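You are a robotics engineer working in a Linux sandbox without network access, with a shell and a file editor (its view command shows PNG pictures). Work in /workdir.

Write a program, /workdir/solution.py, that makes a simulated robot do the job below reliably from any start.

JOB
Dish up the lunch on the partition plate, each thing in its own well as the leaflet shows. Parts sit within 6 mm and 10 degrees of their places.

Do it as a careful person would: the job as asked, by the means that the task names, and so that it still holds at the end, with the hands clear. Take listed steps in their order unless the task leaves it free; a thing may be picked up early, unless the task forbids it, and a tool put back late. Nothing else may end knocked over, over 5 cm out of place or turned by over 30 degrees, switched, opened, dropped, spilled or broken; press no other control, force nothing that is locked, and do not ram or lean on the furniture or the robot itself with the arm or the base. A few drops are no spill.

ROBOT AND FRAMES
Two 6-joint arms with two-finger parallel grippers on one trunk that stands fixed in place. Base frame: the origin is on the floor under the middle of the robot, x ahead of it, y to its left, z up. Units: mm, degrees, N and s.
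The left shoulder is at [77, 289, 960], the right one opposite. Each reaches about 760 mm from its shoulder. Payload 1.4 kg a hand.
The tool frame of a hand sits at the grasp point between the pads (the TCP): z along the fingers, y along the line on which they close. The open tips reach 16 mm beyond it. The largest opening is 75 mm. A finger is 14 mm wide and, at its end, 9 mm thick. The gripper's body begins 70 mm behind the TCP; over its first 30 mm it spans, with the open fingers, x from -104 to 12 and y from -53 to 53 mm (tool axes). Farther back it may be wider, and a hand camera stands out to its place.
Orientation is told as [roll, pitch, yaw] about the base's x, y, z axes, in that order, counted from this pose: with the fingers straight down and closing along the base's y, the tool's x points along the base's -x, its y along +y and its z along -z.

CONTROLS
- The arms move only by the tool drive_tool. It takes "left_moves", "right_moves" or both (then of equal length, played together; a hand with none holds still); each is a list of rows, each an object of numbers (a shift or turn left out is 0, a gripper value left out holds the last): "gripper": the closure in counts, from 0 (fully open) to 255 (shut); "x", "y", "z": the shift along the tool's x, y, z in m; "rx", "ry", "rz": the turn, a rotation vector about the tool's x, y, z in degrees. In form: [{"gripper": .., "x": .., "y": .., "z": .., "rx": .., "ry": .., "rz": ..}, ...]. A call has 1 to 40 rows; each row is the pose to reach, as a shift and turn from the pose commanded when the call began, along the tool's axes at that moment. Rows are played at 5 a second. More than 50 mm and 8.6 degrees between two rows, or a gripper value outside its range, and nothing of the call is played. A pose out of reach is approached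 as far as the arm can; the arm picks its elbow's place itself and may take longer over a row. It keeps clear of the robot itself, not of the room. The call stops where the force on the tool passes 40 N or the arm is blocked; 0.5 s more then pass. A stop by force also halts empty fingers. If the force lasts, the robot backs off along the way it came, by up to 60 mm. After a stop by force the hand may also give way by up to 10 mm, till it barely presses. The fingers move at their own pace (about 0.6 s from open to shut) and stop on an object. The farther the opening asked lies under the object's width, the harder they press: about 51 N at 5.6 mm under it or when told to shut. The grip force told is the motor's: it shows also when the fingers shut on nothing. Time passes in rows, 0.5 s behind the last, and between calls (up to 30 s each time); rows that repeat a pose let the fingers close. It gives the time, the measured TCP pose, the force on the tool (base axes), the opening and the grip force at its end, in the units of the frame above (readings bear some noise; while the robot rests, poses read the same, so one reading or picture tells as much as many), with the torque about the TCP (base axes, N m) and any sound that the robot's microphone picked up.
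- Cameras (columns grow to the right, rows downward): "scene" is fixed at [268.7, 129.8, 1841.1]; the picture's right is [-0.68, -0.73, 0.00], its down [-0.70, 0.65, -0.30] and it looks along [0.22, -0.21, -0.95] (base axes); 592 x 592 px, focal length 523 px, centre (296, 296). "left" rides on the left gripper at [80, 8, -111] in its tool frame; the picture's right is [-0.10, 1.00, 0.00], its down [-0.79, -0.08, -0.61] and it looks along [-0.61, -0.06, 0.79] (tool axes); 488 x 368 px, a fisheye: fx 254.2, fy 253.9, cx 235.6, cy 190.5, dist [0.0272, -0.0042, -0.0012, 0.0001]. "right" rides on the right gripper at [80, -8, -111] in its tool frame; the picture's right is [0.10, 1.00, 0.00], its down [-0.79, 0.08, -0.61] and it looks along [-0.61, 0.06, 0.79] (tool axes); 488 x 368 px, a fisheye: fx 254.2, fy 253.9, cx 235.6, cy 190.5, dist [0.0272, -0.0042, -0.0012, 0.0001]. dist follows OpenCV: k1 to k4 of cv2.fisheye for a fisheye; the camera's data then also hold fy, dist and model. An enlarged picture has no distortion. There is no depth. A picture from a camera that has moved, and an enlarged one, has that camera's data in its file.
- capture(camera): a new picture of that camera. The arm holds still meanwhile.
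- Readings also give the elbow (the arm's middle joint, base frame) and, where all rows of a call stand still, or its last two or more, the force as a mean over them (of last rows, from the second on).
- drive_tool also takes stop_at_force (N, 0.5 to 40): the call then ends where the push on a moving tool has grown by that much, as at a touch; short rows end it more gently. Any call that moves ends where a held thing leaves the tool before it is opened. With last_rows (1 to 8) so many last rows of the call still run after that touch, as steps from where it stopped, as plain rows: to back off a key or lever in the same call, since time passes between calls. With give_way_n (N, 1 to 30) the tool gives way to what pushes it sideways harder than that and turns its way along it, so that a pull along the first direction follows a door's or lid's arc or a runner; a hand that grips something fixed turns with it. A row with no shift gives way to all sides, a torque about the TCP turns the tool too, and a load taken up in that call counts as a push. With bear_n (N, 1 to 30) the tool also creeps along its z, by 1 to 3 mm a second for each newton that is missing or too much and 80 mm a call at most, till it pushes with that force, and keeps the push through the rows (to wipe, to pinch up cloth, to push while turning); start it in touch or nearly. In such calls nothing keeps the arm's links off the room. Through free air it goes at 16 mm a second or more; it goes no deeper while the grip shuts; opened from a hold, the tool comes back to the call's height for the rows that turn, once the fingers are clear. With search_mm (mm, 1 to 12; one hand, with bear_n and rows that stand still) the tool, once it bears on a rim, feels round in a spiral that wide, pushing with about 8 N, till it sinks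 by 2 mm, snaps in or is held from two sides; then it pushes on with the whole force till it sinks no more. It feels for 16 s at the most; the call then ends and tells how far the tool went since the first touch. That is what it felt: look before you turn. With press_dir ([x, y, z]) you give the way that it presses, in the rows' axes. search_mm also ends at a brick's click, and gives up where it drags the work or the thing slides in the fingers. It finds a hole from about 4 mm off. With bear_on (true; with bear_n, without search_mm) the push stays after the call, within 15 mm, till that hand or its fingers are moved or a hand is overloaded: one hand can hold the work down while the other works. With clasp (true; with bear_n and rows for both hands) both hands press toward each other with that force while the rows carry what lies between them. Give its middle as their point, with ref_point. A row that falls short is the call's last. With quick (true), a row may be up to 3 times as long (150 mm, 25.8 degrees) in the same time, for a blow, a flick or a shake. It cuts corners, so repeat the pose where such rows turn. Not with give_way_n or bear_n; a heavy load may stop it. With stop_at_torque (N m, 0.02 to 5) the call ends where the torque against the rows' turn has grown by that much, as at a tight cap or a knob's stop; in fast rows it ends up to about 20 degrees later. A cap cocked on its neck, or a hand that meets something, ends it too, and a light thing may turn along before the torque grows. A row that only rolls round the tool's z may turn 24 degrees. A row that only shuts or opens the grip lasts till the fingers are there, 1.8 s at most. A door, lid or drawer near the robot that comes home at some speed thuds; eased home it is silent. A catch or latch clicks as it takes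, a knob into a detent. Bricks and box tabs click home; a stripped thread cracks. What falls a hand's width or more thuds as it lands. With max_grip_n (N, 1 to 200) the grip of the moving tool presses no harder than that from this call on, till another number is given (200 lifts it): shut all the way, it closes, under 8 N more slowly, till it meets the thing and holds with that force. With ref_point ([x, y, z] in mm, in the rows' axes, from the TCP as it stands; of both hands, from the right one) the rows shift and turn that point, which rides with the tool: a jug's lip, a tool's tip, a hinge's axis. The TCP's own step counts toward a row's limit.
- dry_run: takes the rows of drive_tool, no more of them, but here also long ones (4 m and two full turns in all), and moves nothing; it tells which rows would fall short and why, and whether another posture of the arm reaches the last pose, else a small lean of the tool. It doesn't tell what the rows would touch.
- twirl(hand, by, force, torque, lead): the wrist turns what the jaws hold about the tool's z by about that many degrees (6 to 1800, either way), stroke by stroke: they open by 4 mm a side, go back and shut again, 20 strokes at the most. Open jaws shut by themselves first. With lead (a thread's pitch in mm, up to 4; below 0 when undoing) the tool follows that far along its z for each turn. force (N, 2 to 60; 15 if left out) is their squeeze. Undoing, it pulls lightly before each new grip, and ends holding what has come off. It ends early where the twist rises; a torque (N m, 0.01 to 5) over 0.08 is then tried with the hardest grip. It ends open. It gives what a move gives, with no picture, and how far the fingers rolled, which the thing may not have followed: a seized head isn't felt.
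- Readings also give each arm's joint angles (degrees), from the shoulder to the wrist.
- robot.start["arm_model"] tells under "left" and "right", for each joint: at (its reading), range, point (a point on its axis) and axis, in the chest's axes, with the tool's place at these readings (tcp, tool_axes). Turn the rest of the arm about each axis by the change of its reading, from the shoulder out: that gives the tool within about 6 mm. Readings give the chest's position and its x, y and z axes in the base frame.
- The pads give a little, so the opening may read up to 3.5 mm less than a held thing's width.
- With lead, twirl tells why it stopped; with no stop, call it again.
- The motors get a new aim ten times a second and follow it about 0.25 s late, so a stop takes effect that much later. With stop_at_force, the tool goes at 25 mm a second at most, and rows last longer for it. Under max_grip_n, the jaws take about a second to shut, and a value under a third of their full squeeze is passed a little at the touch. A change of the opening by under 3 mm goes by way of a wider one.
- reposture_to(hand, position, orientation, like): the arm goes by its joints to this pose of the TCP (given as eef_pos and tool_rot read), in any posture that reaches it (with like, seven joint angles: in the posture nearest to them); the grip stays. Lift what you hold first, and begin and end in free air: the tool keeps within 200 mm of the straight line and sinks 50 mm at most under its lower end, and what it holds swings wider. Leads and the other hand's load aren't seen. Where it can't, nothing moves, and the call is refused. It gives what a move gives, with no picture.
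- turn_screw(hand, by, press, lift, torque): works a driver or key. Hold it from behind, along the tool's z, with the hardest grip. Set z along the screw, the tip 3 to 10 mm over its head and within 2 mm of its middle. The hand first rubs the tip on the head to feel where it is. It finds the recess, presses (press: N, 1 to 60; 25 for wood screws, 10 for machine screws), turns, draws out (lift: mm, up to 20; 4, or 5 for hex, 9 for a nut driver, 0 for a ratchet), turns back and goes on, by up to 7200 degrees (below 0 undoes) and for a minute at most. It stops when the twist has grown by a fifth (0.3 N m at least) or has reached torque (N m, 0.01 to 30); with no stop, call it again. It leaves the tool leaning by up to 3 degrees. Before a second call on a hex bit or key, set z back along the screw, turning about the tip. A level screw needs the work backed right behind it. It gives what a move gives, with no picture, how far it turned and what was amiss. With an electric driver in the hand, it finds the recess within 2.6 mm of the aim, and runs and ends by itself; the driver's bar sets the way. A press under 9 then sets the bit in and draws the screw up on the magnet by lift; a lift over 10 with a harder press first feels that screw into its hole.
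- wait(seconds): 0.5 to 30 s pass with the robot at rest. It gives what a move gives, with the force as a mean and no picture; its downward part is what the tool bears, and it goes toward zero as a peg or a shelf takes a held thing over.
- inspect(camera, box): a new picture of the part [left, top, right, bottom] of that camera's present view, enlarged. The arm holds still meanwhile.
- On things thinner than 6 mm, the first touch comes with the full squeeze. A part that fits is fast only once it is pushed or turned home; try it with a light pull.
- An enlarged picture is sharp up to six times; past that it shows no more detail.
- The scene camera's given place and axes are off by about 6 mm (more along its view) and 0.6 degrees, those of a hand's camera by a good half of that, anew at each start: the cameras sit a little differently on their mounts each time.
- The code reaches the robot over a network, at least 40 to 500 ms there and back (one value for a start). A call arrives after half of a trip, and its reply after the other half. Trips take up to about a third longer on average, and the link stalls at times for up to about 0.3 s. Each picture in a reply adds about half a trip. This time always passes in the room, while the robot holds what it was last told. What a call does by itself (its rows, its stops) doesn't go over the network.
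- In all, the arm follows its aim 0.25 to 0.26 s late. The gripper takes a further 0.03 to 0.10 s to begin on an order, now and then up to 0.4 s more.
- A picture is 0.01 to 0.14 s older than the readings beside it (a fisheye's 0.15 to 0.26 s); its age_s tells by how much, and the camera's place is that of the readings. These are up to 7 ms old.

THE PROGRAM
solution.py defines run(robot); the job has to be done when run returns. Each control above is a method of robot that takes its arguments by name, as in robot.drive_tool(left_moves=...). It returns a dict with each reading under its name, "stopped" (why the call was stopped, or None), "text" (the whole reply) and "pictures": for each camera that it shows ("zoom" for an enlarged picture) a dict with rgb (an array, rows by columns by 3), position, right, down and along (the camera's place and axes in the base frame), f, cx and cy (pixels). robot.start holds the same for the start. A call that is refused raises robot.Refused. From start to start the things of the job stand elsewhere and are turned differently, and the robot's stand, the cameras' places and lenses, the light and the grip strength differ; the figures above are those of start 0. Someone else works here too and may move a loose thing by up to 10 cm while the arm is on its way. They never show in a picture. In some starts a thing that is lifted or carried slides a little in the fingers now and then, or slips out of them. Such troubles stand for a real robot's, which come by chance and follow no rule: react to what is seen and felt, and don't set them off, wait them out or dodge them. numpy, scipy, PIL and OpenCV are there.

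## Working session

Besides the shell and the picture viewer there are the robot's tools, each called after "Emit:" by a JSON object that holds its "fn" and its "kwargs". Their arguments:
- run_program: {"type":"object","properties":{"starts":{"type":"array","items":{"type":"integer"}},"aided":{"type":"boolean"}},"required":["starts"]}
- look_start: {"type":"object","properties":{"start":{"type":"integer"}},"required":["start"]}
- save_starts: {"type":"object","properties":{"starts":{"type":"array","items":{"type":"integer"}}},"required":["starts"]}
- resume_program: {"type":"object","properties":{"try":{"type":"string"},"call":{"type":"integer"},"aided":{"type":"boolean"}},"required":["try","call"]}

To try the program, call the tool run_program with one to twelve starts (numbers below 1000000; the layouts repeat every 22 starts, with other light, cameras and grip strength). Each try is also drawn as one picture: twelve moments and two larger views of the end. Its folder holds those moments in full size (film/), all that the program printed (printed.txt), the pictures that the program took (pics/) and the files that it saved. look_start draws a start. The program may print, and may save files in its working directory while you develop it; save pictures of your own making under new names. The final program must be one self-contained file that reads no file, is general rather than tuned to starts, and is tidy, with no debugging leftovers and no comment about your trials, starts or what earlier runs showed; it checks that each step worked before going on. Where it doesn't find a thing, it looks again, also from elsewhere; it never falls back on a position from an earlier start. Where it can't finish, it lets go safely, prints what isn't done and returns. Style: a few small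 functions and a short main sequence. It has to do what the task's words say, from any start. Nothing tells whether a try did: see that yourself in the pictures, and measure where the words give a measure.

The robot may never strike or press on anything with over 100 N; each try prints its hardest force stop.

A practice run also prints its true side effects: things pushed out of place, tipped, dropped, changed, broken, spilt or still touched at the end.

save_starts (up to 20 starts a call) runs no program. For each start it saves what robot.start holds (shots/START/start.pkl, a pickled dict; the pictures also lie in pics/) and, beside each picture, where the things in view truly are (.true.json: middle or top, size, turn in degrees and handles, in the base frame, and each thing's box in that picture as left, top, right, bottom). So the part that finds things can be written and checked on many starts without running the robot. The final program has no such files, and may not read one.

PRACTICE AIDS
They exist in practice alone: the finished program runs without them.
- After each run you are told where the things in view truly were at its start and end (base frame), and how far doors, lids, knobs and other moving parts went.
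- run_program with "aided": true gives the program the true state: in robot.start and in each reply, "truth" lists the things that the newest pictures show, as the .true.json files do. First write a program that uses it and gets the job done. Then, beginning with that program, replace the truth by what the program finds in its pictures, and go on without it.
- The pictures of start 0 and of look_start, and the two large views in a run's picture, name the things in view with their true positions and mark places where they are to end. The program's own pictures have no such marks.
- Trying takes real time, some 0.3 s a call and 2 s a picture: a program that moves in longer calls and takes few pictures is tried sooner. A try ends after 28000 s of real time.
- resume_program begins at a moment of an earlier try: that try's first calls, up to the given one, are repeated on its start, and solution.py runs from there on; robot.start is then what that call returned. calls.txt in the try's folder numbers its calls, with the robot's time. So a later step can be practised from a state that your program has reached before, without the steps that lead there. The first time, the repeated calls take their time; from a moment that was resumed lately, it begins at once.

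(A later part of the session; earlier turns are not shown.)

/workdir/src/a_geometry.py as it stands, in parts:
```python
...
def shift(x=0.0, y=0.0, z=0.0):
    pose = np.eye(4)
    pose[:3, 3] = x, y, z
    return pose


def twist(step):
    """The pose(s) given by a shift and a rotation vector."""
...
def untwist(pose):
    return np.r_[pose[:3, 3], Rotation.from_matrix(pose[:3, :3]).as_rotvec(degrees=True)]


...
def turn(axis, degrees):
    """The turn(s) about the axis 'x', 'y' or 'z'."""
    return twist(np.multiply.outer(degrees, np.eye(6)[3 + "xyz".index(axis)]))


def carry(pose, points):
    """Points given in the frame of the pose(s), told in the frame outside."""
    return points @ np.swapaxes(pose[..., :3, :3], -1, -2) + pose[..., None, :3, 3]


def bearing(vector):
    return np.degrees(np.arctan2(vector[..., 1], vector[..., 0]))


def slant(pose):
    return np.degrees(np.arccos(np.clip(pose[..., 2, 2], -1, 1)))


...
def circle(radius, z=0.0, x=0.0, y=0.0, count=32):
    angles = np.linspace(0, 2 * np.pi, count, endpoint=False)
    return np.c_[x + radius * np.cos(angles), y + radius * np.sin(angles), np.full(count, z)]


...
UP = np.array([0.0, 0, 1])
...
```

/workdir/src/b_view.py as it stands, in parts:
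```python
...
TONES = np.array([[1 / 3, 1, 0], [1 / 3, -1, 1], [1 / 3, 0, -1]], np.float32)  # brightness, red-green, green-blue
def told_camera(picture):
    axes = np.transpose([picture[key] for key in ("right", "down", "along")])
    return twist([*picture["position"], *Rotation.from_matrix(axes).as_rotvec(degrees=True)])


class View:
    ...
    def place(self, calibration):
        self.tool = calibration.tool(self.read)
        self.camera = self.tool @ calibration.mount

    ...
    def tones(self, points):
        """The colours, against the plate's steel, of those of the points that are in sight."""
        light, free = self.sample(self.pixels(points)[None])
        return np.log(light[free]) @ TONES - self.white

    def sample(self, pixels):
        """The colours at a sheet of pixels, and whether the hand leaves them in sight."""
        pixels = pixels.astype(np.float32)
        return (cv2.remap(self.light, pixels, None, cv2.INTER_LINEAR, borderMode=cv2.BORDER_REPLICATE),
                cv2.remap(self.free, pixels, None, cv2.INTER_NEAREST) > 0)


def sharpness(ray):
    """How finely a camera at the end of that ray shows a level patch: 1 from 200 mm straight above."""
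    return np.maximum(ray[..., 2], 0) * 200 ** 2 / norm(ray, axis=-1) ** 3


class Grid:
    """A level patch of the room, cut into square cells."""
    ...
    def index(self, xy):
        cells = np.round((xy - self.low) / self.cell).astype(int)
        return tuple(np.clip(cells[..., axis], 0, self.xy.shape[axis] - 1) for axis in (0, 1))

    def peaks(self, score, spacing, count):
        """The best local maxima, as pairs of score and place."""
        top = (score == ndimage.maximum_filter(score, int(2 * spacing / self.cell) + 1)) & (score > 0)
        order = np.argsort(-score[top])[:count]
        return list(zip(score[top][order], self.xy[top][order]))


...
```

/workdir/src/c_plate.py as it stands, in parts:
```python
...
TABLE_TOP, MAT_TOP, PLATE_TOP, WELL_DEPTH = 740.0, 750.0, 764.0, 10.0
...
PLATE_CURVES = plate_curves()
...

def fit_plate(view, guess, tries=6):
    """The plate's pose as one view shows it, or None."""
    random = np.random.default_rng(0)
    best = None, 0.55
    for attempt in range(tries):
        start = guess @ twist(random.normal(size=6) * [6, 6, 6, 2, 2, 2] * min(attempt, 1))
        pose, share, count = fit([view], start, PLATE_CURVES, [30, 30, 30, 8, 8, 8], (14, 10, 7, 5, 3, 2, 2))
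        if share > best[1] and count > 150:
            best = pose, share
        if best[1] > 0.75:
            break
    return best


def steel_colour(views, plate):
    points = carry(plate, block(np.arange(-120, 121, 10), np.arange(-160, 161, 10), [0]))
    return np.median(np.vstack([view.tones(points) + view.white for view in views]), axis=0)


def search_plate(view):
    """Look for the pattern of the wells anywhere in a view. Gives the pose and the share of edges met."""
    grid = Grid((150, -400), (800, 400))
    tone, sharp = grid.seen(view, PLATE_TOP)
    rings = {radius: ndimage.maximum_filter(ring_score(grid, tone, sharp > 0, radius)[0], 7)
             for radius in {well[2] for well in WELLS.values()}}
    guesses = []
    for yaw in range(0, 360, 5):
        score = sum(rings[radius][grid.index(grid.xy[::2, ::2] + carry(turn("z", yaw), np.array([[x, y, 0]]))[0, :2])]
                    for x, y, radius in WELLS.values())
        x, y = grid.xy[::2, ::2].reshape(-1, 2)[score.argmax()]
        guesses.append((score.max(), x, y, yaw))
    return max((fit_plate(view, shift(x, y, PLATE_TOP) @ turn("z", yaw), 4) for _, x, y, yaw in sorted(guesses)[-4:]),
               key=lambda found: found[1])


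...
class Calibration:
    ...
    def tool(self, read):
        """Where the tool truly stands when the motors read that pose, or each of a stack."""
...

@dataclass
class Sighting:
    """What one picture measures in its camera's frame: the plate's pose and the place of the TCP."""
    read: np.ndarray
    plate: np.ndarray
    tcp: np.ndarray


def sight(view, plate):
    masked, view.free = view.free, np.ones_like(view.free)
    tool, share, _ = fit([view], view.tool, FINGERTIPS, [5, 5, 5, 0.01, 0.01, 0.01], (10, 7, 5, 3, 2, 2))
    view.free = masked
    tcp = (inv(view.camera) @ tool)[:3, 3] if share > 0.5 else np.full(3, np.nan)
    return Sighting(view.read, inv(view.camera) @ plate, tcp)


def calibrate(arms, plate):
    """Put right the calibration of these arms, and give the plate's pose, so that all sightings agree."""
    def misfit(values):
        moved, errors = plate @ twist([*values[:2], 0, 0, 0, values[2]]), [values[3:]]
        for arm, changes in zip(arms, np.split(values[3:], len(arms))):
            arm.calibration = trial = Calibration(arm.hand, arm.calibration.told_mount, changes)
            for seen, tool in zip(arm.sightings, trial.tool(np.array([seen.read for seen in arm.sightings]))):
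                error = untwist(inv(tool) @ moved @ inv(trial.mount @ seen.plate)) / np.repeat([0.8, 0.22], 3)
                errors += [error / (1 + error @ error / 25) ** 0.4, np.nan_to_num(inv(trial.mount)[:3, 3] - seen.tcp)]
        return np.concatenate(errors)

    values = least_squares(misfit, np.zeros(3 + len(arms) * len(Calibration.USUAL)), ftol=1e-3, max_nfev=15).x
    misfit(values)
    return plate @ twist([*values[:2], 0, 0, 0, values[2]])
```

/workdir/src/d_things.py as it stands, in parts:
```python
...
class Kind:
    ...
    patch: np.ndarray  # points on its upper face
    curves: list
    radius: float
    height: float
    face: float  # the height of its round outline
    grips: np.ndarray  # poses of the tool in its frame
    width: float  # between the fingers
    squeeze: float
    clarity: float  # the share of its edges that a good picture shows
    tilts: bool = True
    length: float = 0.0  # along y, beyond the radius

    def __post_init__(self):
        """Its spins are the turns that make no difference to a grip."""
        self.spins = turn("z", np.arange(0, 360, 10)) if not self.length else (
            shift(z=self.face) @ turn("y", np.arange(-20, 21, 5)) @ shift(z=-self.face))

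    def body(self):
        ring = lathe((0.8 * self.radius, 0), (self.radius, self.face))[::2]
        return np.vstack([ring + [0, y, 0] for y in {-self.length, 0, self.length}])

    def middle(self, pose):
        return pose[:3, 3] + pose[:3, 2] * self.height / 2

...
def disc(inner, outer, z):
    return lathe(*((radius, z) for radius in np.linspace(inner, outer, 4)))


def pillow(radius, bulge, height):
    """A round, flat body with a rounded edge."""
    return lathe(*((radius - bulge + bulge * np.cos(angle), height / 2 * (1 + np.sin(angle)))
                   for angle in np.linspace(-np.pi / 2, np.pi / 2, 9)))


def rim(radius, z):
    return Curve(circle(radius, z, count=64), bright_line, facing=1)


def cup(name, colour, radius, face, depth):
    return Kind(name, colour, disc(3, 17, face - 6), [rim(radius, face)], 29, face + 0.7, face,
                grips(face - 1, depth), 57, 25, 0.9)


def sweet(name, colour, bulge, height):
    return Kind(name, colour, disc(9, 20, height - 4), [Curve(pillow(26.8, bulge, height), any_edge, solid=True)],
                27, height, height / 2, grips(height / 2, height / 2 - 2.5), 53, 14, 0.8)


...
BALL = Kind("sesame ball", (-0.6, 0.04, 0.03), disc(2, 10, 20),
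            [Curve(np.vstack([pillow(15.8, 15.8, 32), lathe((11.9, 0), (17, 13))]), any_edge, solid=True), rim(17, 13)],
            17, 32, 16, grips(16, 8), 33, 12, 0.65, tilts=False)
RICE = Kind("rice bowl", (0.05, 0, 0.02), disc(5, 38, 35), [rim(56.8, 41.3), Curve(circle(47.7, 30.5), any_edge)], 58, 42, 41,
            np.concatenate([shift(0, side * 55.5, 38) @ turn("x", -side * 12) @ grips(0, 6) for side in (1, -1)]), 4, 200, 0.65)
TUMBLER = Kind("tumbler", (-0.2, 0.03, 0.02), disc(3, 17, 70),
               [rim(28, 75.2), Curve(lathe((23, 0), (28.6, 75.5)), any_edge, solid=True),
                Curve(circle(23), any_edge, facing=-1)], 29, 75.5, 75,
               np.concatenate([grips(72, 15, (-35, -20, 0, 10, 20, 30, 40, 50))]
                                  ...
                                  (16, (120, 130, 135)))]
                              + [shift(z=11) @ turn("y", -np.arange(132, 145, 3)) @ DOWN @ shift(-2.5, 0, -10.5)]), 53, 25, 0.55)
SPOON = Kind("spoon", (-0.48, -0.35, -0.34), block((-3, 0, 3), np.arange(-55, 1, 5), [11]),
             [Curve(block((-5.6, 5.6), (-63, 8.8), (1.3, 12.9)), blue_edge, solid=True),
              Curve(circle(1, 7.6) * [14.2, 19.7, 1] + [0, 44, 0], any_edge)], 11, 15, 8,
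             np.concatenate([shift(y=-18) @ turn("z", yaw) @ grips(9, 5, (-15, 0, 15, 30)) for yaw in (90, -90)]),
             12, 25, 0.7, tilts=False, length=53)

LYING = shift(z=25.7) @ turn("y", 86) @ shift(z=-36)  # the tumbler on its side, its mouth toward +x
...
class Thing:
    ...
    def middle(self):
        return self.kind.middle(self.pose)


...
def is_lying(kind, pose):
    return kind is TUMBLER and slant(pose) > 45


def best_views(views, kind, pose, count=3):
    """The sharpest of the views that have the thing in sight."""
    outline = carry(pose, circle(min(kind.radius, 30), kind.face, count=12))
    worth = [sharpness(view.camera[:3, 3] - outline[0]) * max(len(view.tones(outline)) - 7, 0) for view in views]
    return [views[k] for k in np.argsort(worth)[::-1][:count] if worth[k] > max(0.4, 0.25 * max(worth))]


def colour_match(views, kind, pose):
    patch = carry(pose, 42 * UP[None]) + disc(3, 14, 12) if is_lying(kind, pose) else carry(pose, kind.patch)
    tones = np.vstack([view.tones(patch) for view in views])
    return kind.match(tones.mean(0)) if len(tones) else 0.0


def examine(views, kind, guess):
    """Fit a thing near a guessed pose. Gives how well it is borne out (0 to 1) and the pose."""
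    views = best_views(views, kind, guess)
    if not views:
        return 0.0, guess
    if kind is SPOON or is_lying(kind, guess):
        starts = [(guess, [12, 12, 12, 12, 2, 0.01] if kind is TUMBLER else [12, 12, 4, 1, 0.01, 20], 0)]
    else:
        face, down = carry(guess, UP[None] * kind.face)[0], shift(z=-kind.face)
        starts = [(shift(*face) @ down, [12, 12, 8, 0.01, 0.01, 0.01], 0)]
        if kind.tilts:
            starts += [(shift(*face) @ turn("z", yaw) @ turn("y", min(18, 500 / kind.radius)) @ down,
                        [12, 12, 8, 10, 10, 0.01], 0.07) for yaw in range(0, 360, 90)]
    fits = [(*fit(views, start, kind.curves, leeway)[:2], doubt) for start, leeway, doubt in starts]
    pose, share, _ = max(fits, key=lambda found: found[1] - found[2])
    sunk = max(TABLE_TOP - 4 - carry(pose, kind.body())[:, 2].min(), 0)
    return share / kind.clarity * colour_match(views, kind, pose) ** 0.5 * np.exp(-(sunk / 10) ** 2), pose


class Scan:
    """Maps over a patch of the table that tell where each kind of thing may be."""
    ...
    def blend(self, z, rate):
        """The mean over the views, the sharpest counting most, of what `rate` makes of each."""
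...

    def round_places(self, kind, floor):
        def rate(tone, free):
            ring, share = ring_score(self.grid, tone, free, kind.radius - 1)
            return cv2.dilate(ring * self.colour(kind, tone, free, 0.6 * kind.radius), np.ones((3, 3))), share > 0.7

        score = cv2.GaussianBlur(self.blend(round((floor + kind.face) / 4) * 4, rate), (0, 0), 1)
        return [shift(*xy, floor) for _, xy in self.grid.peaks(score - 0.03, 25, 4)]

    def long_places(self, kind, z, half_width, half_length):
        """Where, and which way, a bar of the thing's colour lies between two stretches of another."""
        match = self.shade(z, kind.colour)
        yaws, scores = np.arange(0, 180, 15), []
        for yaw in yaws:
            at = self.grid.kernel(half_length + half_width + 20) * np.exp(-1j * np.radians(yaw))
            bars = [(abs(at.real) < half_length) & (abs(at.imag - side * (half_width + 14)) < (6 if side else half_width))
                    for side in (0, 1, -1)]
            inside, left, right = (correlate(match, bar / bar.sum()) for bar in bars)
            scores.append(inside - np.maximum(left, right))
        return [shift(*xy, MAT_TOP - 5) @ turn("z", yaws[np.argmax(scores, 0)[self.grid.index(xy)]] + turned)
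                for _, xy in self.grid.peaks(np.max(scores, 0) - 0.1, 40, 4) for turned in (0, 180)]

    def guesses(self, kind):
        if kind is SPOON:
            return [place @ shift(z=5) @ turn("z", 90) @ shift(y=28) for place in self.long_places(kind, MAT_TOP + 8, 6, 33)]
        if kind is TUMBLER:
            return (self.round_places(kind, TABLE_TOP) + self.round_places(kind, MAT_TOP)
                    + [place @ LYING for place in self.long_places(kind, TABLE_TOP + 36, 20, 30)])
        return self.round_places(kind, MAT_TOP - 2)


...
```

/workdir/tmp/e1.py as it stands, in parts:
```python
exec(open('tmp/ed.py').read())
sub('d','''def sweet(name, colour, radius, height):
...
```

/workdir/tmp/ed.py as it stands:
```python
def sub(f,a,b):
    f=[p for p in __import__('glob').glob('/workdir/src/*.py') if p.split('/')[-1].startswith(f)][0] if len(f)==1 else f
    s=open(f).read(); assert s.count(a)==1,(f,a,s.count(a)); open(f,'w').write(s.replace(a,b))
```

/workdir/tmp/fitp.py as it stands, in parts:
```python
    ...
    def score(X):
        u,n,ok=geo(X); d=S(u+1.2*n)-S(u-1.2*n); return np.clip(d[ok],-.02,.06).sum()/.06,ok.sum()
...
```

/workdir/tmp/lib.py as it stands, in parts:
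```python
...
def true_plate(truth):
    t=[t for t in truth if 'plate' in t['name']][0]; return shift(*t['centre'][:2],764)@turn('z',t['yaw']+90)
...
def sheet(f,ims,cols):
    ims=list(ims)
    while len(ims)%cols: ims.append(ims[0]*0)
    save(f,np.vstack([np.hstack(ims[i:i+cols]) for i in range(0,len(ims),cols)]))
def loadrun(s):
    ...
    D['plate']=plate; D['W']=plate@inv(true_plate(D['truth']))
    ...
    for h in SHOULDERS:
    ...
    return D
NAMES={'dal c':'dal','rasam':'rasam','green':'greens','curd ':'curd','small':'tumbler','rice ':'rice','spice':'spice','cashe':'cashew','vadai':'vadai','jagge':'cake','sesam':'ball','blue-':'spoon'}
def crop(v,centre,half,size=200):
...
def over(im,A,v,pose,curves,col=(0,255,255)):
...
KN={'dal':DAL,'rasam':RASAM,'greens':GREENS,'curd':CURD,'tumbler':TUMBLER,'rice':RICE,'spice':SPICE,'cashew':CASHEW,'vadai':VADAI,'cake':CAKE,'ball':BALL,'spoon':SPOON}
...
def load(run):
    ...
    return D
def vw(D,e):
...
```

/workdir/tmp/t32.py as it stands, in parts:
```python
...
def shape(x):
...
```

```bash
cd /workdir && export OMP_NUM_THREADS=1; cp -r src tmp/src_v1; cat > tmp/e2.py <<'E'
exec(open('tmp/ed.py').read())
s=open('src/b_view.py').read(); i=s.index('@dataclass\nclass Curve')
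s=s[:i]+'''@dataclass
class Curve:
    """A flat loop on a body or, if solid, the silhouette of a convex cloud of points."""
    points: np.ndarray
    response: callable
    clarity: float = 1.0  # the share of it that a good picture shows as an edge
    solid: bool = False
    elevations: tuple = (-90, 90)  # from which it shows, in the body's frame

    def shows(self, view, pose):
        eye = (inv(pose) @ view.camera)[:3, 3] - self.points.mean(0)
        return self.elevations[0] <= np.degrees(np.arcsin(eye[2] / norm(eye))) <= self.elevations[1]

    def trace(self, view, pose):
        """Points along the curve as this view shows it, and the way that it runs there."""
        points = self.points
        if self.solid:
            pixels = view.pixels(carry(pose, points)).astype(np.float32)
            corners = points[cv2.convexHull(pixels, clockwise=True, returnPoints=False)[:, 0]]
            corners = np.vstack([corners, corners[:1]])
            run = np.r_[0, np.cumsum(norm(np.diff(view.pixels(carry(pose, corners)), axis=0), axis=1))]
            marks = np.linspace(0, run[-1], 48, endpoint=False)
            points = np.stack([np.interp(marks, run, column) for column in corners.T], 1)
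        return points, np.roll(points, -1, 0) - np.roll(points, 1, 0)


def match_edges(view, pose, curves, reach, drift=0.0):
    """For points on the curves: the nearest clear edge across them, within `reach` pixels."""
    steps = np.arange(-reach - 2, reach + 2.1, 0.5)
    found = [np.zeros((0, 8))]
    for curve in (curve for curve in curves if curve.shows(view, pose)):
        points, ways = curve.trace(view, pose)
        pixels = view.pixels(carry(pose, points))
        along = view.pixels(carry(pose, points + ways / 100)) - pixels
        across = np.c_[-along[:, 1], along[:, 0]] / (norm(along, axis=1, keepdims=True) + 1e-9)
        light, free = view.sample(drift + pixels[:, None] + steps[:, None] * across[:, None])
        response = curve.response(light / light.mean(1, keepdims=True) @ TONES)
        clear = np.clip(response, 0, None)
        best = (clear / (clear + 1) * np.exp(-0.5 * (steps / reach) ** 2))[:, 2:-2].argmax(1) + 2
        rows = np.arange(len(points))
        for _ in range(2):
            uphill = np.argmax([response[rows, best + k] for k in (-1, 0, 1)], axis=0) - 1
            best = np.clip(best + uphill, 1, len(steps) - 2)
        before, peak, after = (response[rows, best + k] for k in (-1, 0, 1))
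        offset = steps[best] + 0.25 * np.clip((after - before) / np.maximum(2 * peak - before - after, 1e-6), -2, 2)
        matches = np.c_[points, across, offset, np.clip(peak, 0, 1), np.full(len(rows), curve.clarity)]
        found.append(matches[free[:, len(steps) // 2]])
    found = np.vstack(found)
    return found[:, :3], found[:, 3:5], *found[:, 5:].T


@dataclass
class Fit:
    pose: np.ndarray
    score: float  # near 1 if the edges are as clear as they should be
    count: int  # of the points in sight


def fit(views, start, curves, leeway, reaches=(8, 6, 4, 3, 2, 2)):
    """Shift and turn a body onto its edges. Several views may each drift by a few pixels to agree."""
    pose, nudges, drifts = start, twist(np.eye(6) * 0.01), np.zeros(2 * len(views))
    stiffness = np.diag(4.0 / np.square(np.r_[leeway, drifts + (2.5 if len(views) > 1 else 0.01)]))
    for reach in reaches:
        matches = []
        for view, drift, own in zip(views, drifts.reshape(-1, 2), np.eye(len(views))):
            points, across, *match = match_edges(view, pose, curves, reach, drift)
            moved = view.pixels(carry(pose @ nudges, points)) - view.pixels(carry(pose, points))
            matches.append((np.c_[(moved * across).sum(-1).T * 100, np.kron(own, across)], *match))
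        slopes, offsets, weights, expected = map(np.concatenate, zip(*matches))
        pull, step = stiffness @ np.r_[untwist(inv(pose) @ start), -drifts], np.zeros(len(stiffness))
        for width in reach, reach / 3, reach / 5:
            trust = slopes.T * weights / (1 + ((offsets - slopes @ step) / width) ** 2)
            step = np.linalg.solve(trust @ slopes + stiffness, trust @ offsets + pull)
        pose, drifts = pose @ twist(step[:6]), drifts + step[6:]
    met = weights @ np.exp(-0.5 * ((offsets - slopes @ step) / 0.8) ** 2)
    return Fit(pose, met / max(expected.sum(), 16) * np.exp(-np.mean(drifts ** 2) / 50), len(offsets))


def fit_widely(views, guess, curves, leeway, enough, tries, reaches=(8, 6, 4, 3, 2, 2)):
    """The best of the fits from the guess and from starts round it, tried till one scores enough."""
    fits = []
    for step in np.random.default_rng(0).normal(size=(tries, 6)) * leeway * np.arange(tries).clip(0, 1)[:, None]:
        fits.append(fit(views, guess @ twist(step), curves, 2 * np.array(leeway), reaches))
        if fits[-1].score > enough:
            break
    return max(fits, key=lambda found: found.score)
'''
open('src/b_view.py','w').write(s)
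s=open('src/c_plate.py').read(); i=s.index('def fit_plate'); j=s.index('def steel_colour')
s=s[:i]+'''def fit_plate(view, guess, tries=6):
    """The plate as one view shows it, or None."""
    found = fit_widely([view], guess, PLATE_CURVES, [9, 9, 9, 3, 3, 3], 0.75, tries, (14, 10, 7, 5, 3, 2, 2))
    return found if found.score > 0.55 and found.count > 150 else None


'''+s[j:]
open('src/c_plate.py','w').write(s)
sub('c','''anywhere in a view. Gives the pose and the share of edges met."""''','''anywhere in a view. Gives the plate, or None."""''')
sub('c','''    return max((fit_plate(view, shift(x, y, PLATE_TOP) @ turn("z", yaw), 4) for _, x, y, yaw in sorted(guesses)[-4:]),
               key=lambda found: found[1])''','''    fits = [fit_plate(view, shift(x, y, PLATE_TOP) @ turn("z", yaw), 4) for _, x, y, yaw in sorted(guesses)[-4:]]
    return max(filter(None, fits), key=lambda found: found.score, default=None)''')
sub('c','''    tool, share, _ = fit([view], view.tool,''','''    tool = fit([view], view.tool,''')
sub('c','''(inv(view.camera) @ tool)[:3, 3] if share > 0.5''','''(inv(view.camera) @ tool.pose)[:3, 3] if tool.score > 0.5''')
sub('d','''    clarity: float  # the share of its edges that a good picture shows
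''','')
sub('d','''def rim(radius, z):
    return Curve(circle(radius, z, count=64), bright_line, facing=1)''','''def rim(radius, z, clarity=0.9):
    return Curve(circle(radius, z, count=64), bright_line, clarity, elevations=(0, 90))''')
sub('d','57, 25, 0.9)','57, 25)'); sub('d','53, 14, 0.8)','53, 14)')
sub('d','[Curve(pillow(26.8, bulge, height), any_edge, solid=True)]','[Curve(pillow(26.8, bulge, height), any_edge, 0.8, solid=True)]')
sub('d','any_edge, solid=True), rim(17, 13)],','any_edge, 0.7, solid=True),\n             rim(17, 13, 0.6)],')
sub('d','33, 12, 0.65, tilts=False','33, 12, tilts=False')
sub('d','Curve(circle(47.7, 30.5), any_edge)]','Curve(circle(47.7, 30.5), any_edge, 0.4)]')
sub('d','rim(56.8, 41.3)','rim(56.8, 41.3, 0.8)')
sub('d','4, 200, 0.65)','3, 200)')
sub('d','''(28.6, 75.5)), any_edge, solid=True),
                Curve(circle(23), any_edge, facing=-1)]''','''(28.2, 75.5)), any_edge, 0.65, True, (-90, 35)),
                Curve(circle(23), any_edge, 0.6, elevations=(-90, 0))]''')
sub('d','53, 25, 0.55)','53, 25)')
sub('d','blue_edge, solid=True)','blue_edge, 0.8, solid=True)'); sub('d','[0, 44, 0], any_edge)','[0, 44, 0], any_edge, 0.7)')
sub('d','12, 25, 0.7, tilts=False','12, 25, tilts=False')
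sub('d','''    fits = [(*fit(views, start, kind.curves, leeway)[:2], doubt) for start, leeway, doubt in starts]
    pose, share, _ = max(fits, key=lambda found: found[1] - found[2])
    sunk = max(TABLE_TOP - 4 - carry(pose, kind.body())[:, 2].min(), 0)
    return share / kind.clarity * colour_match(views, kind, pose) ** 0.5 * np.exp(-(sunk / 10) ** 2), pose''','''    fits = [(fit(views, start, kind.curves, leeway), doubt) for start, leeway, doubt in starts]
    found, _ = max(fits, key=lambda pair: pair[0].score - pair[1])
    sunk = max(TABLE_TOP - 4 - carry(found.pose, kind.body())[:, 2].min(), 0)
    found.score *= colour_match(views, kind, found.pose) ** 0.5 * np.exp(-(sunk / 10) ** 2)
    return found''')
sub('d','''    """Fit a thing near a guessed pose. Gives how well it is borne out (0 to 1) and the pose."""''','''    """Fit a thing near a guessed pose, and score it by its colour too."""''')
sub('d','return 0.0, guess','return Fit(guess, 0.0, 0)')
sub('d','''    def round_places(self, kind, floor):''','''    def round_places(self, kind):''')
sub('d','''        score = cv2.GaussianBlur(self.blend(round((floor + kind.face) / 4) * 4, rate), (0, 0), 1)
        return [shift(*xy, floor) for _, xy in self.grid.peaks(score - 0.03, 25, 4)]''','''        floors = TABLE_TOP, MAT_TOP, PLATE_TOP
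        scores = [cv2.GaussianBlur(self.blend(round((floor + kind.face) / 4) * 4, rate), (0, 0), 1) for floor in floors]
        return [shift(*xy, floors[np.argmax(scores, 0)[self.grid.index(xy)]])
                for xy in self.grid.peaks(np.max(scores, 0) - 0.03, 20, 8)]''')
sub('d','for _, xy in self.grid.peaks(np.max(scores, 0) - 0.1','for xy in self.grid.peaks(np.max(scores, 0) - 0.1')
sub('d','''            return (self.round_places(kind, TABLE_TOP) + self.round_places(kind, MAT_TOP)
                    + [place @ LYING for place in self.long_places(kind, TABLE_TOP + 36, 20, 30)])
        return self.round_places(kind, MAT_TOP - 2)''','''            return self.round_places(kind) + [place @ LYING for place in self.long_places(kind, TABLE_TOP + 36, 20, 30)]
        return self.round_places(kind)''')
sub('b','''        """The best local maxima, as pairs of score and place."""''','''        """The places of the best local maxima."""''')
sub('b','''        order = np.argsort(-score[top])[:count]
        return list(zip(score[top][order], self.xy[top][order]))''','''        return self.xy[top][np.argsort(-score[top])[:count]]''')
E
python3 tmp/e2.py; cat > tmp/t16.py <<'E'
exec(open('tmp/lib.py').read())
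def surveys(s):
    if ':' in s or len(s)==3:
        D=load(s); C=D['caps']; L=[e for e,f in zip(C,C[1:]+[dict(call=0)]) if f['call']!=e['call']+1 and e['stage'].startswith('/survey/sweep')][:12]
        return [vw(D,e) for e in L],[t for e in L for t in e['truth']],[e for e in C if e['call']>L[-1]['call']][0]['plate']@inv(true_plate(C[0]['truth']))
    D=loadrun(int(s)); L=[e for e in D['log'] if e['tag']=='survey']
    return [e['v'] for e in L],[t for e in (L[0],L[-1]) for t in e['truth']],D['W']
if __name__=='__main__':
  for s in sys.argv[2:]:
    V,TR,W=surveys(s); t0=time.time()
    scan=Scan(V,Grid((150,-600),(880,620))); print('---',s)
    for k,kind in KN.items():
        if sys.argv[1]!='all' and k not in sys.argv[1]: continue
        T=[t for t in TR if NAMES.get(t['name'][:5])==k]; out=[]
        for g in scan.guesses(kind):
            f=examine(V,kind,g); q,p=f.score,f.pose; m=kind.middle(p); d=[m-carry(W,np.array([t['centre']]))[0] for t in T]; i=np.argmin(norm(d,axis=1))
            out.append('*%.2f c%.2f %s t%.0f/%d'%(q,colour_match(best_views(V,kind,p) or V,kind,p),np.round(d[i]).astype(int),slant(p),T[i]['tilt']) if norm(d[i])<20 else '%.2f@%d,%d'%(q,*m[:2]) if q>.3 else '.')
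        print(k.ljust(8),' '.join(out))
    print('%.0fs'%(time.time()-t0))
E
(python3 tmp/t16.py all 012 0 2 > tmp/o1 2>&1 &  python3 tmp/t16.py all 6 7 9 11 > tmp/o2 2>&1; wait); cat tmp/o1 tmp/o2 | cut -c1-170
```

```text
--- 012
dal      *1.00 c0.83 [ 0  1 -1] t0/0 . . .
rasam    *0.89 c0.68 [1 1 0] t0/0 . . . . .
greens   *1.07 c0.96 [ 0  1 -1] t0/0 . . . . . . .
curd     *0.86 c0.74 [ 1  3 -2] t0/0 0.31@483,-134 0.36@491,165 . 0.32@477,-42 . . .
tumbler  . 0.33@445,-187 . . 0.30@446,31 . . . . . . . 0.31@175,11 0.36@172,11 . 0.35@172,163
rice     *1.04 c0.86 [-1  0  0] t0/0 . . . . . . .
spice    *0.97 c0.88 [-1  0 -4] t0/0 . . . . . . .
cashew   0.66@484,-234 . . . *0.41 c0.54 [ 6 -9 -7] t14/16 . . .
vadai    *1.15 c0.99 [ 1 -2 -4] t0/0 *1.06 c0.95 [ 0 -2 -3] t0/0 . 0.39@248,-391 0.39@344,-394 . . .
cake     *1.02 c0.96 [ 0 -3  0] t0/0 *1.01 c0.92 [ 0 -3 -1] t0/0 0.33@243,273 . . 0.33@475,-424 . 0.35@487,-230
ball     *0.94 c0.98 [-1 -2 -3] t0/0 *1.03 c0.97 [-1 -3 -2] t0/0 . . 0.42@700,-348 . 0.38@667,-322 .
spoon    0.68@572,-312 *1.10 c0.89 [-1 -1 -2] t0/0 . . . . . .
41s
--- 0
dal      *1.06 c0.98 [ 4  0 -1] t0/0 .
rasam    *1.04 c0.93 [2 0 0] t0/0 . . . . . . .
greens   *0.96 c0.79 [ 3 -1 -1] t0/0 . . . . . . .
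curd     *0.95 c0.90 [ 4  1 -1] t0/0 . . . . . 0.38@597,-159 .
tumbler  . 0.32@414,369 . . . . . . *0.00 c0.55 [2 0 5] t86/85 *0.17 c0.91 [ -4   1 -10] t87/85 . . . . 0.35@428,347 .
rice     *0.67 c0.74 [ 2 -2  1] t0/0 . . . . . . .
spice    *0.95 c0.93 [7 1 0] t0/0 . . . . . . .
cashew   *0.55 c0.84 [ 6 -1  1] t0/0 0.53@615,-298 . . . . . .
vadai    *0.91 c0.79 [ 3  0 -4] t0/0 *0.65 c0.95 [-5  2  1] t0/0 0.51@612,-298 . . 0.32@377,-421 . .
cake     *0.68 c0.99 [5 2 0] t0/0 *0.57 c0.74 [-4  1  4] t9/0 . 0.45@618,-300 . . . .
ball     *0.09 c0.02 [3 1 0] t0/0 0.61@430,-337 *0.67 c0.64 [-2 -1 -2] t0/0 . . . . .
spoon    0.53@504,-364 *0.70 c0.76 [5 1 1] t0/0 . . . . . .
40s
--- 2
dal      *0.78 c0.53 [ 0  0 -3] t0/0 0.30@522,-287 . .
rasam    *1.02 c0.89 [ 0  1 -1] t0/0 . . . . . . .
greens   *1.06 c0.96 [ 0  0 -1] t0/0 . . . . . . .
curd     *0.88 c0.75 [ 0  2 -2] t0/0 . . . . . 0.34@521,-127 .
tumbler  . . . . . . . . 0.60@204,517 . 0.40@702,192 . . 0.32@206,356 . .
rice     *0.87 c0.88 [ 1  1 -2] t10/9 . . . . . . .
spice    *1.00 c0.90 [ 0  0 -3] t0/0 0.54@546,-396 . . . . . .
cashew   *1.07 c0.99 [ 0  1 -3] t0/0 . . . 0.36@524,-287 . . .
vadai    *1.04 c0.98 [ 1 -2 -2] t0/0 *1.00 c0.88 [ 1 -2 -2] t20/19 0.60@520,-289 . 0.50@542,-394 . . .
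cake     *1.01 c0.98 [ 0 -1 -1] t0/0 *0.95 c0.92 [ 1 -2 -1] t0/0 0.35@809,-261 . 0.31@498,-295 . . .
ball     *0.99 c0.97 [ 0 -2 -1] t0/0 *0.97 c0.86 [ 0 -1 -4] t0/0 0.37@711,-60 0.33@720,-263 . 0.42@768,-281 . .
spoon    0.73@608,-333 *1.12 c0.97 [-1 -1 -1] t0/0 . . 0.32@279,561 0.40@278,629 0.37@391,489 .
40s
--- 6
dal      *0.70 c0.42 [-1  0 -1] t0/0 . . . .
rasam    *0.83 c0.59 [ 0  2 -2] t18/19 . . . . . .
greens   *1.07 c0.99 [ 1  0 -2] t0/0 . . . . . . .
curd     *0.99 c0.89 [0 2 1] t0/0 . . . . . 0.37@587,304 0.46@477,-125
tumbler  . . . . . . . . *0.35 c0.58 [20 -1 -2] t86/85 . . 0.35@170,180 . 0.54@170,-20 . .
rice     *1.01 c0.98 [ 1  1 -3] t8/7 . . . . . 0.30@644,-270 .
spice    *1.07 c0.98 [ 1  0 -3] t0/0 . 0.50@483,-338 . . . . .
cashew   *1.05 c0.96 [ 1 -1 -1] t0/0 0.57@504,-252 . . . . . .
vadai    *1.10 c0.98 [ 1  0 -1] t0/0 *1.10 c0.98 [ 1 -1 -1] t18/16 0.51@502,-254 0.35@480,-335 0.35@293,-396 . . .
cake     *1.00 c0.99 [0 0 0] t0/0 *1.03 c0.98 [ 1 -1  0] t0/0 0.38@217,268 0.42@503,-253 . . . 0.39@507,-392
ball     *1.04 c0.98 [ 0 -1  0] t0/0 *0.95 c0.97 [ 1  0 -1] t0/0 0.50@689,-342 0.38@662,-107 . . . .
spoon    *1.09 c0.92 [ 0 -1  0] t0/0 0.77@554,-330 . . . 0.33@266,583 . .
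44s
--- 7
dal      *0.99 c0.91 [ 0  1 -2] t0/0 . . . . . .
rasam    *1.00 c0.87 [ 0  2 -2] t0/0 . . . . . . .
greens   *0.82 c0.59 [ 1  1 -2] t0/0 . . . . . . .
curd     . 0.32@489,-71 . . . . . .
tumbler  *0.72 c0.90 [ 0  1 -3] t0/0 . 0.44@340,435 . . . 0.38@335,375 . 0.36@387,458 . . . . . . 0.34@195,-206
rice     *0.82 c0.74 [ 1  2 -2] t0/0 . . . . . . .
spice    *1.01 c0.96 [ 1 -2 -4] t0/0 . . . . 0.45@405,-348 . .
cashew   *0.98 c0.96 [ 0 -2 -2] t0/0 0.60@491,-176 . . . . . .
vadai    *1.07 c1.00 [ 1 -2 -2] t0/0 *0.78 c0.98 [  9 -11  -8] t17/18 0.40@492,-176 . . 0.35@405,-348 . .
cake     *0.91 c0.99 [ 1 -3 -1] t0/0 *0.92 c0.94 [ 0 -2  0] t0/0 . . 0.44@493,-175 . . .
ball     *0.95 c0.92 [ 0 -2 -2] t0/0 *0.97 c0.90 [-2 -3 -3] t0/0 . 0.32@664,-274 0.35@684,-39 . . 0.31@646,-211
spoon    0.82@560,-290 *1.13 c0.98 [-1 -2 -2] t0/0 . . . . . .
42s
--- 9
dal      *0.78 c0.63 [-3  2 -1] t0/0 . . . . .
rasam    *0.73 c0.48 [-1  0  0] t0/0 . . . . . . .
greens   *0.81 c0.60 [-3  2 -2] t0/0 . . . . . . .
curd     *0.99 c0.93 [-1  2  0] t0/0 . . . . . . .
tumbler  . *0.58 c0.87 [-1  2 -3] t0/0 . . . . . . . . . . . . . .
rice     *0.33 c0.68 [-7 -8  8] t0/0 . . . . . . .
spice    *1.05 c0.97 [ 0  0 -1] t0/0 0.58@405,-384 . . . . . .
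cashew   *1.09 c1.00 [ 0  0 -2] t0/0 0.46@488,-287 . . . . . .
vadai    *1.09 c0.94 [ 0 -2 -1] t0/0 *1.05 c0.95 [ 2 -3 -5] t17/18 0.56@486,-285 . 0.48@404,-384 0.35@242,-427 0.32@391,-281 .
cake     *1.03 c0.96 [-1 -1  1] t0/0 *0.71 c0.66 [ 0 -3 -3] t0/0 0.40@480,-278 . . . . .
ball     *0.85 c0.81 [-3 -1  6] t0/0 *1.01 c0.97 [ 0 -2 -3] t0/0 . . 0.36@696,-336 . 0.34@658,-113 .
spoon    0.86@556,-402 *1.14 c0.97 [-1  0  1] t0/0 0.40@285,431 0.39@348,430 0.38@356,430 0.36@414,428 . .
40s
--- 11
dal      *1.01 c0.86 [ 0  1 -1] t0/0 . . . . .
rasam    *0.86 c0.63 [ 0  1 -1] t0/0 . . . . . .
greens   *1.00 c0.97 [-1  1 -1] t0/0 . . . . . . .
curd     *0.97 c0.82 [0 2 0] t0/0 . . . . . . .
tumbler  . . . . . 0.33@332,137 . . . . . . . 0.39@172,23 . .
rice     *0.88 c0.91 [ 2  3 -4] t0/0 *0.73 c0.91 [2 1 1] t0/0 . . . . . 0.32@676,-234
spice    *1.07 c0.99 [ 0  0 -2] t0/0 0.49@485,-288 . . . . . .
cashew   *1.03 c0.97 [ 1 -1 -2] t0/0 0.58@474,-189 . . . . . .
vadai    *1.10 c0.98 [ 1  0 -4] t23/24 *0.97 c0.99 [ 0 -2 -1] t22/18 0.43@470,-191 0.37@485,-287 . . 0.33@340,-363 .
cake     *0.97 c0.99 [ 0 -1  1] t0/0 *0.90 c0.85 [ 1 -2 -1] t29/26 0.30@373,310 . 0.47@473,-189 . . .
ball     *1.00 c0.97 [ 1 -1 -1] t0/0 *0.92 c0.90 [ 1 -1 -5] t0/0 . . . 0.46@732,-25 . .
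spoon    0.74@545,-308 *1.13 c0.97 [-1 -1 -1] t0/0 . . . . . .
42s
```

```bash
cd /workdir && export OMP_NUM_THREADS=1; cat > tmp/t35.py <<'E'
exec(open('tmp/lib.py').read())
ims=[]
for s in range(20):
    st=pickle.load(open(f'shots/{s}/start.pkl','rb')); p=st['pictures']['scene']; T=told_camera(p)
    TR={(t['name'],tuple(t['centre'])):t for c in ['scene','left','right'] for t in json.load(open(f'shots/{s}/pics/000_{c}.true.json'))['things']}.values()
    P=np.array([t['centre'] for t in TR]); c=carry(inv(T),P); u=c[:,:2]/c[:,2:]*p['f']+[p['cx'],p['cy']]; ray=T[:3,3]-P; el=np.degrees(np.arcsin(ray[:,2]/norm(ray,axis=1)))
    print(s,T[:3,3].round(),round(p['f']),p['rgb'].shape[:2],p.get('dist'),'margin px',np.minimum(u,np.array(p['rgb'].shape[1::-1])-u).min().round(),'elev',el.min().round(),el.max().round())
    ims.append(cv2.resize(p['rgb'],(260,260),interpolation=cv2.INTER_AREA))
sheet('tmp/a.png',ims,5)
E
python3 tmp/t35.py
```

```text
0 [ 269.  130. 1841.] 523 (592, 592) None margin px 70.0 elev 58.0 81.0
1 [-1040. -1282.  2016.] 813 (592, 592) None margin px 166.0 elev 28.0 38.0
2 [ 202. -343. 1810.] 529 (592, 592) None margin px 101.0 elev 51.0 85.0
3 [ 250. -258. 1841.] 522 (592, 592) None margin px 118.0 elev 55.0 86.0
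4 [ 129.  134. 1827.] 468 (592, 592) None margin px 105.0 elev 57.0 76.0
5 [ -39.  319. 2150.] 813 (592, 592) None margin px 73.0 elev 61.0 79.0
6 [-213. -946. 2211.] 813 (592, 592) None margin px 139.0 elev 44.0 63.0
7 [ 102.  404. 2149.] 746 (592, 592) None margin px 88.0 elev 58.0 83.0
8 [ 158.   98. 1861.] 564 (592, 592) None margin px 88.0 elev 61.0 80.0
9 [  164. -1176.  1540.] 812 (592, 592) None margin px 144.0 elev 27.0 47.0
10 [ 214.   45. 1891.] 477 (592, 592) None margin px 85.0 elev 61.0 78.0
11 [  200. -1038.  1636.] 718 (592, 592) None margin px 127.0 elev 30.0 52.0
12 [-487. -737. 2256.] 813 (592, 592) None margin px 113.0 elev 45.0 60.0
13 [ 152. -958. 1264.] 539 (592, 592) None margin px 104.0 elev 20.0 43.0
14 [ 159.  178. 1806.] 526 (592, 592) None margin px 70.0 elev 53.0 78.0
15 [ -526. -1014.  2001.] 813 (592, 592) None margin px 136.0 elev 34.0 50.0
16 [  37.  -72. 2158.] 741 (592, 592) None margin px 72.0 elev 63.0 79.0
17 [ 117. -761. 1448.] 631 (592, 592) None margin px 96.0 elev 30.0 59.0
18 [ 222. -631. 1507.] 587 (592, 592) None margin px 77.0 elev 32.0 65.0
19 [ 170. -322. 1831.] 542 (592, 592) None margin px 105.0 elev 54.0 85.0
```

```bash
cd /workdir && export OMP_NUM_THREADS=1; cat > tmp/t36.py <<'E'
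__name__='x'; exec(open('tmp/t16.py').read())
ims=[]
for s,k in [a.split(',') for a in sys.argv[1:]]:
    V,TR,W=surveys(s); kind=KN[k]; t=[t for t in TR if NAMES.get(t['name'][:5])==k][-1]; c=carry(W,np.array([t['centre']]))[0]
    if t['tilt']>60: G=[shift(*c[:2],740)@turn('z',a)@LYING for a in range(-60,61,10)]
    else: G=[shift(*c)@shift(z=-kind.height/2)]
    f=max((examine(V,kind,g) for g in G),key=lambda f:f.score); B=best_views(V,kind,f.pose); p=f.pose
    patch = carry(p, 42 * UP[None]) + disc(3, 14, 12) if is_lying(kind, p) else carry(p, kind.patch)
    print(s,k,'%.2f'%f.score,'c%.2f'%(colour_match(B,kind,p) if B else 0),kind.middle(p)-c,bearing(p[:3,2]).round(),[(v.tones(patch).mean(0),round(fit([v],p,kind.curves,[2,2,2,.1,.1,.1]).score,2)) for v in B])
    for v in B:
        im,A=crop(v,c,70,215); ims.append(over(im,A,v,p,[x for x in kind.curves if x.shows(v,p)]))
    ims+=[np.zeros((215,215,3))]*(3-len(B))
sheet('tmp/a.png',ims,6)
E
python3 tmp/t36.py 012,tumbler 11,tumbler 9,tumbler 7,tumbler 0,tumbler 2,tumbler 6,tumbler 7,curd 9,rice 0,ball
```

```text
012 tumbler 0.64 c0.37 [-0.56  0.28 -0.72] -23.0 [(array([-0.58,  0.  , -0.03], dtype=float32), np.float64(1.01)), (array([-0.48,  0.02, -0.02], dtype=float32), np.float64(1.09))]
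11 tumbler 0.00 c0.00 [13.19  7.36  3.4 ] 164.0 [(array([-0.95,  0.33, -0.02], dtype=float32), np.float64(0.15))]
9 tumbler 0.58 c0.87 [-1.    1.7  -3.42] -112.0 [(array([-0.08,  0.05,  0.04], dtype=float32), np.float64(0.63)), (array([-0.21,  0.01,  0.01], dtype=float32), np.float64(0.72)), (array([-0.37,  0.09,  0.07], dtype=float32), np.float64(0.53))]
7 tumbler 0.72 c0.90 [ 0.17  0.6  -2.59] -39.0 [(array([-0.27,  0.04,  0.03], dtype=float32), np.float64(0.92)), (array([-0.2 ,  0.05,  0.04], dtype=float32), np.float64(0.73)), (array([-0.27,  0.05,  0.04], dtype=float32), np.float64(0.64))]
0 tumbler 0.64 c0.00 [ 1.28 -0.09 -2.19] 4.0 []
2 tumbler 0.54 c0.65 [ 4.73 -4.19 -7.54] -4.0 [(array([0.05, 0.01, 0.02], dtype=float32), np.float64(0.78))]
6 tumbler 0.57 c0.51 [ 3.23  1.46 -4.29] -4.0 [(array([-0.02, -0.  ,  0.01], dtype=float32), np.float64(0.82)), (array([ 0.16, -0.  , -0.  ], dtype=float32), np.float64(0.81)), (array([ 0.12, -0.  ,  0.01], dtype=float32), np.float64(0.79))]
7 curd 0.71 c0.48 [ 0.35  2.27 -1.51] -14.0 [(array([-0.15,  0.02,  0.04], dtype=float32), np.float64(1.07)), (array([-0.14,  0.03,  0.04], dtype=float32), np.float64(1.0))]
9 rice 0.84 c0.74 [-4.29  2.89 -0.66] 12.0 [(array([ 0.29, -0.01,  0.02], dtype=float32), np.float64(1.08)), (array([ 0.34, -0.01,  0.02], dtype=float32), np.float64(1.04)), (array([ 0.22, -0.01,  0.02], dtype=float32), np.float64(0.78))]
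0 ball 0.09 c0.02 [ 3.14  0.82 -0.26] 16.0 [(array([-0.51,  0.05,  0.03], dtype=float32), np.float64(0.88)), (array([-0.49,  0.05,  0.04], dtype=float32), np.float64(0.94)), (array([-0.56, -0.27,  0.39], dtype=float32), np.float64(0.16))]
```

View /workdir/tmp/a.png

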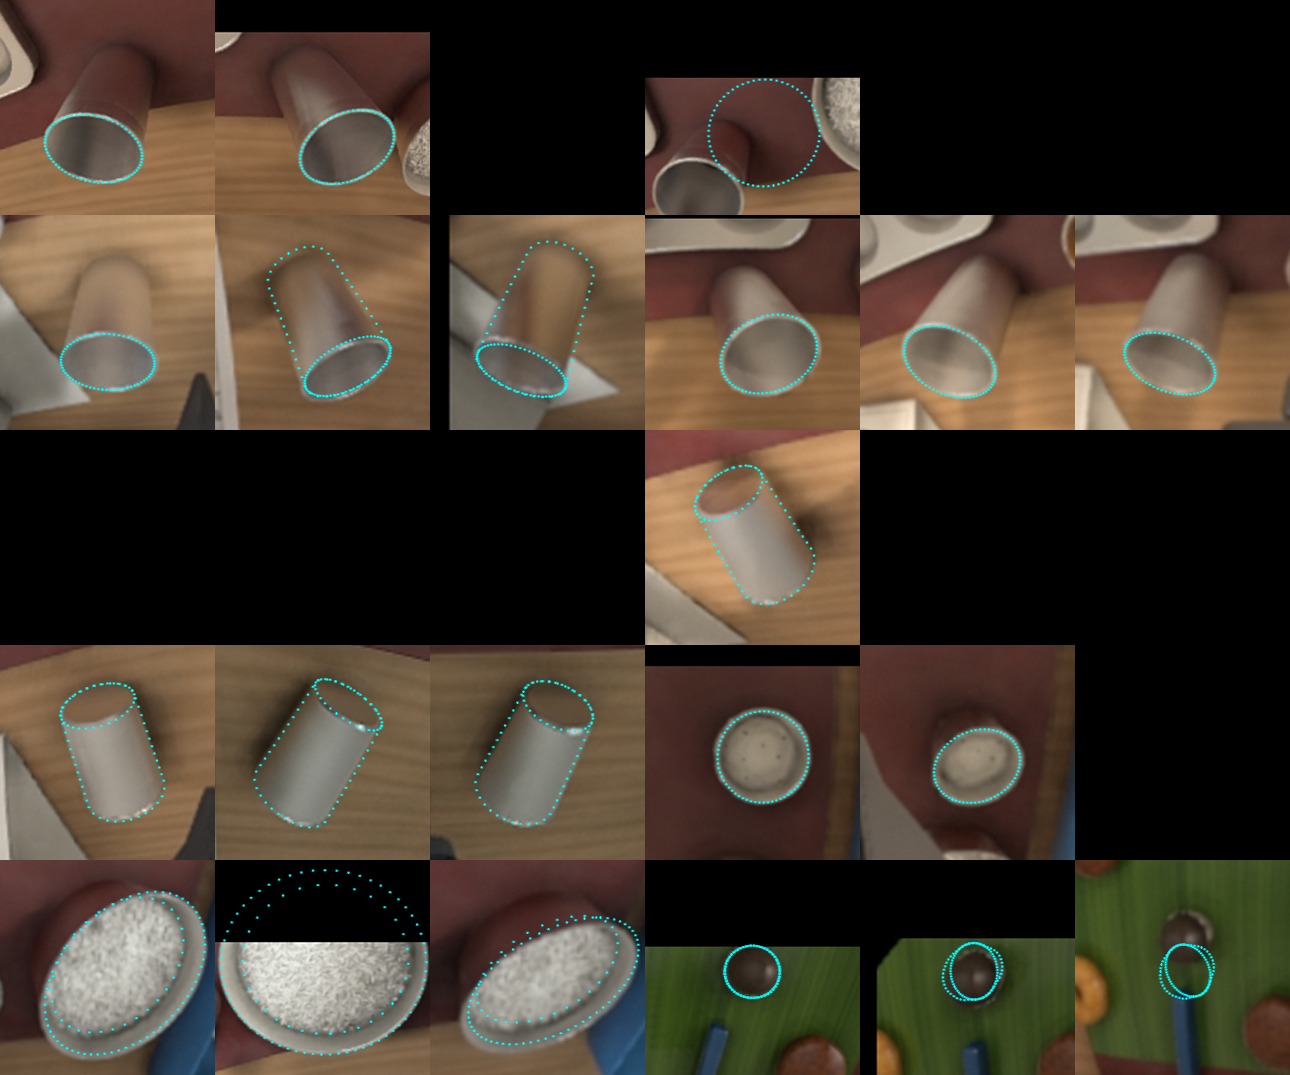

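```bash
cd /workdir && export OMP_NUM_THREADS=1; cat > tmp/t37.py <<'E'
exec(open('tmp/lib.py').read())
R={k:[] for k in KN}
def add(v,TR,W,s):
    for t in TR:
        k=NAMES.get(t['name'][:5])
        if not k or t['tilt']>3: continue
        kind=KN[k]; p=W@shift(*t['centre'])@turn('z',t['yaw']+90)@shift(z=-kind.height/2)
        if sharpness(v.camera[:3,3]-p[:3,3])<.35: continue
        if len(v.tones(carry(p,circle(min(kind.radius,30),kind.face,count=12))))<11: continue
        f=fit([v],p,kind.curves,[5,5,2,.01,.01,3])
        if f.score>.6: R[k].append([*v.tones(carry(f.pose,kind.patch)).mean(0),s,t['foot_top_z'][0]>752])
for s in (0,2,6,7,9,11):
    D=loadrun(s)
    for e in D['log'][::2]: add(e['v'],e['truth'],D['W'],s)
D=load('012'); C=[e for e in D['caps'] if e['call']>63 and not e['holds']]; W=C[0]['plate']@inv(true_plate(C[0]['truth']))
for e in C[::12]: add(vw(D,e),e['truth'],W,8)
for k,r in R.items():
    r=np.array(r); on=r[r[:,4]>0]; r=r[r[:,4]==0]; M=np.array([r[r[:,3]==s,:3].mean(0) for s in set(r[:,3])])
    print(k.ljust(8),len(r),'model',np.array(KN[k].colour),'mean',M.mean(0),'p3',np.percentile(r[:,:3],3,axis=0),'p97',np.percentile(r[:,:3],97,axis=0),'on plate',on[:,:3].mean(0) if len(on) else '')
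E
python3 tmp/t37.py
```

```text
dal      17 model [-0.65  0.29  1.  ] mean [-0.66  0.29  1.22] p3 [-0.91  0.28  0.78] p97 [-0.32  0.33  1.78] on plate [-0.66  0.26  0.83]
rasam    12 model [-0.75  0.54  0.25] mean [-0.77  0.59  0.32] p3 [-0.95  0.49  0.16] p97 [-0.57  0.66  0.44] on plate [-0.81  0.43  0.17]
greens   15 model [-0.78 -0.26  0.41] mean [-0.77 -0.26  0.43] p3 [-0.91 -0.31  0.34] p97 [-0.49 -0.21  0.57] on plate [-0.87 -0.23  0.35]
curd     17 model [ 0.1  -0.01  0.01] mean [ 0.08 -0.01 -0.  ] p3 [-0.18 -0.04 -0.04] p97 [0.33 0.02 0.04] on plate 
tumbler  8 model [-0.2   0.03  0.02] mean [-0.49  0.05  0.02] p3 [-0.8   0.01 -0.02] p97 [-0.33  0.15  0.05] on plate [-0.14 -0.01 -0.01]
rice     9 model [0.05 0.   0.02] mean [ 0.05 -0.01  0.01] p3 [-0.19 -0.02 -0.01] p97 [0.39 0.03 0.05] on plate [ 0.18 -0.02 -0.01]
spice    15 model [-0.33  0.21  0.31] mean [-0.32  0.22  0.32] p3 [-0.4   0.2   0.29] p97 [-0.25  0.24  0.35] on plate [-0.29  0.19  0.3 ]
cashew   22 model [-0.03  0.12  0.3 ] mean [-0.03  0.12  0.3 ] p3 [-0.22  0.11  0.28] p97 [0.05 0.13 0.31] on plate [-0.04  0.1   0.28]
vadai    28 model [-0.13  0.25  0.5 ] mean [-0.1   0.25  0.5 ] p3 [-0.22  0.23  0.47] p97 [0.06 0.27 0.54] on plate [-0.45  0.25  0.5 ]
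cake     38 model [-0.52  0.3   0.16] mean [-0.52  0.29  0.15] p3 [-0.65  0.26  0.12] p97 [-0.37  0.34  0.19] on plate [-0.79  0.3   0.16]
ball     45 model [-0.6   0.04  0.03] mean [-0.58  0.04  0.02] p3 [-0.69  0.03  0.01] p97 [-0.38  0.07  0.03] on plate [-0.74  0.04  0.01]
spoon    20 model [-0.48 -0.35 -0.34] mean [-0.44 -0.35 -0.34] p3 [-0.56 -0.41 -0.37] p97 [-0.29 -0.32 -0.31] on plate [-0.47 -0.33 -0.34]
```

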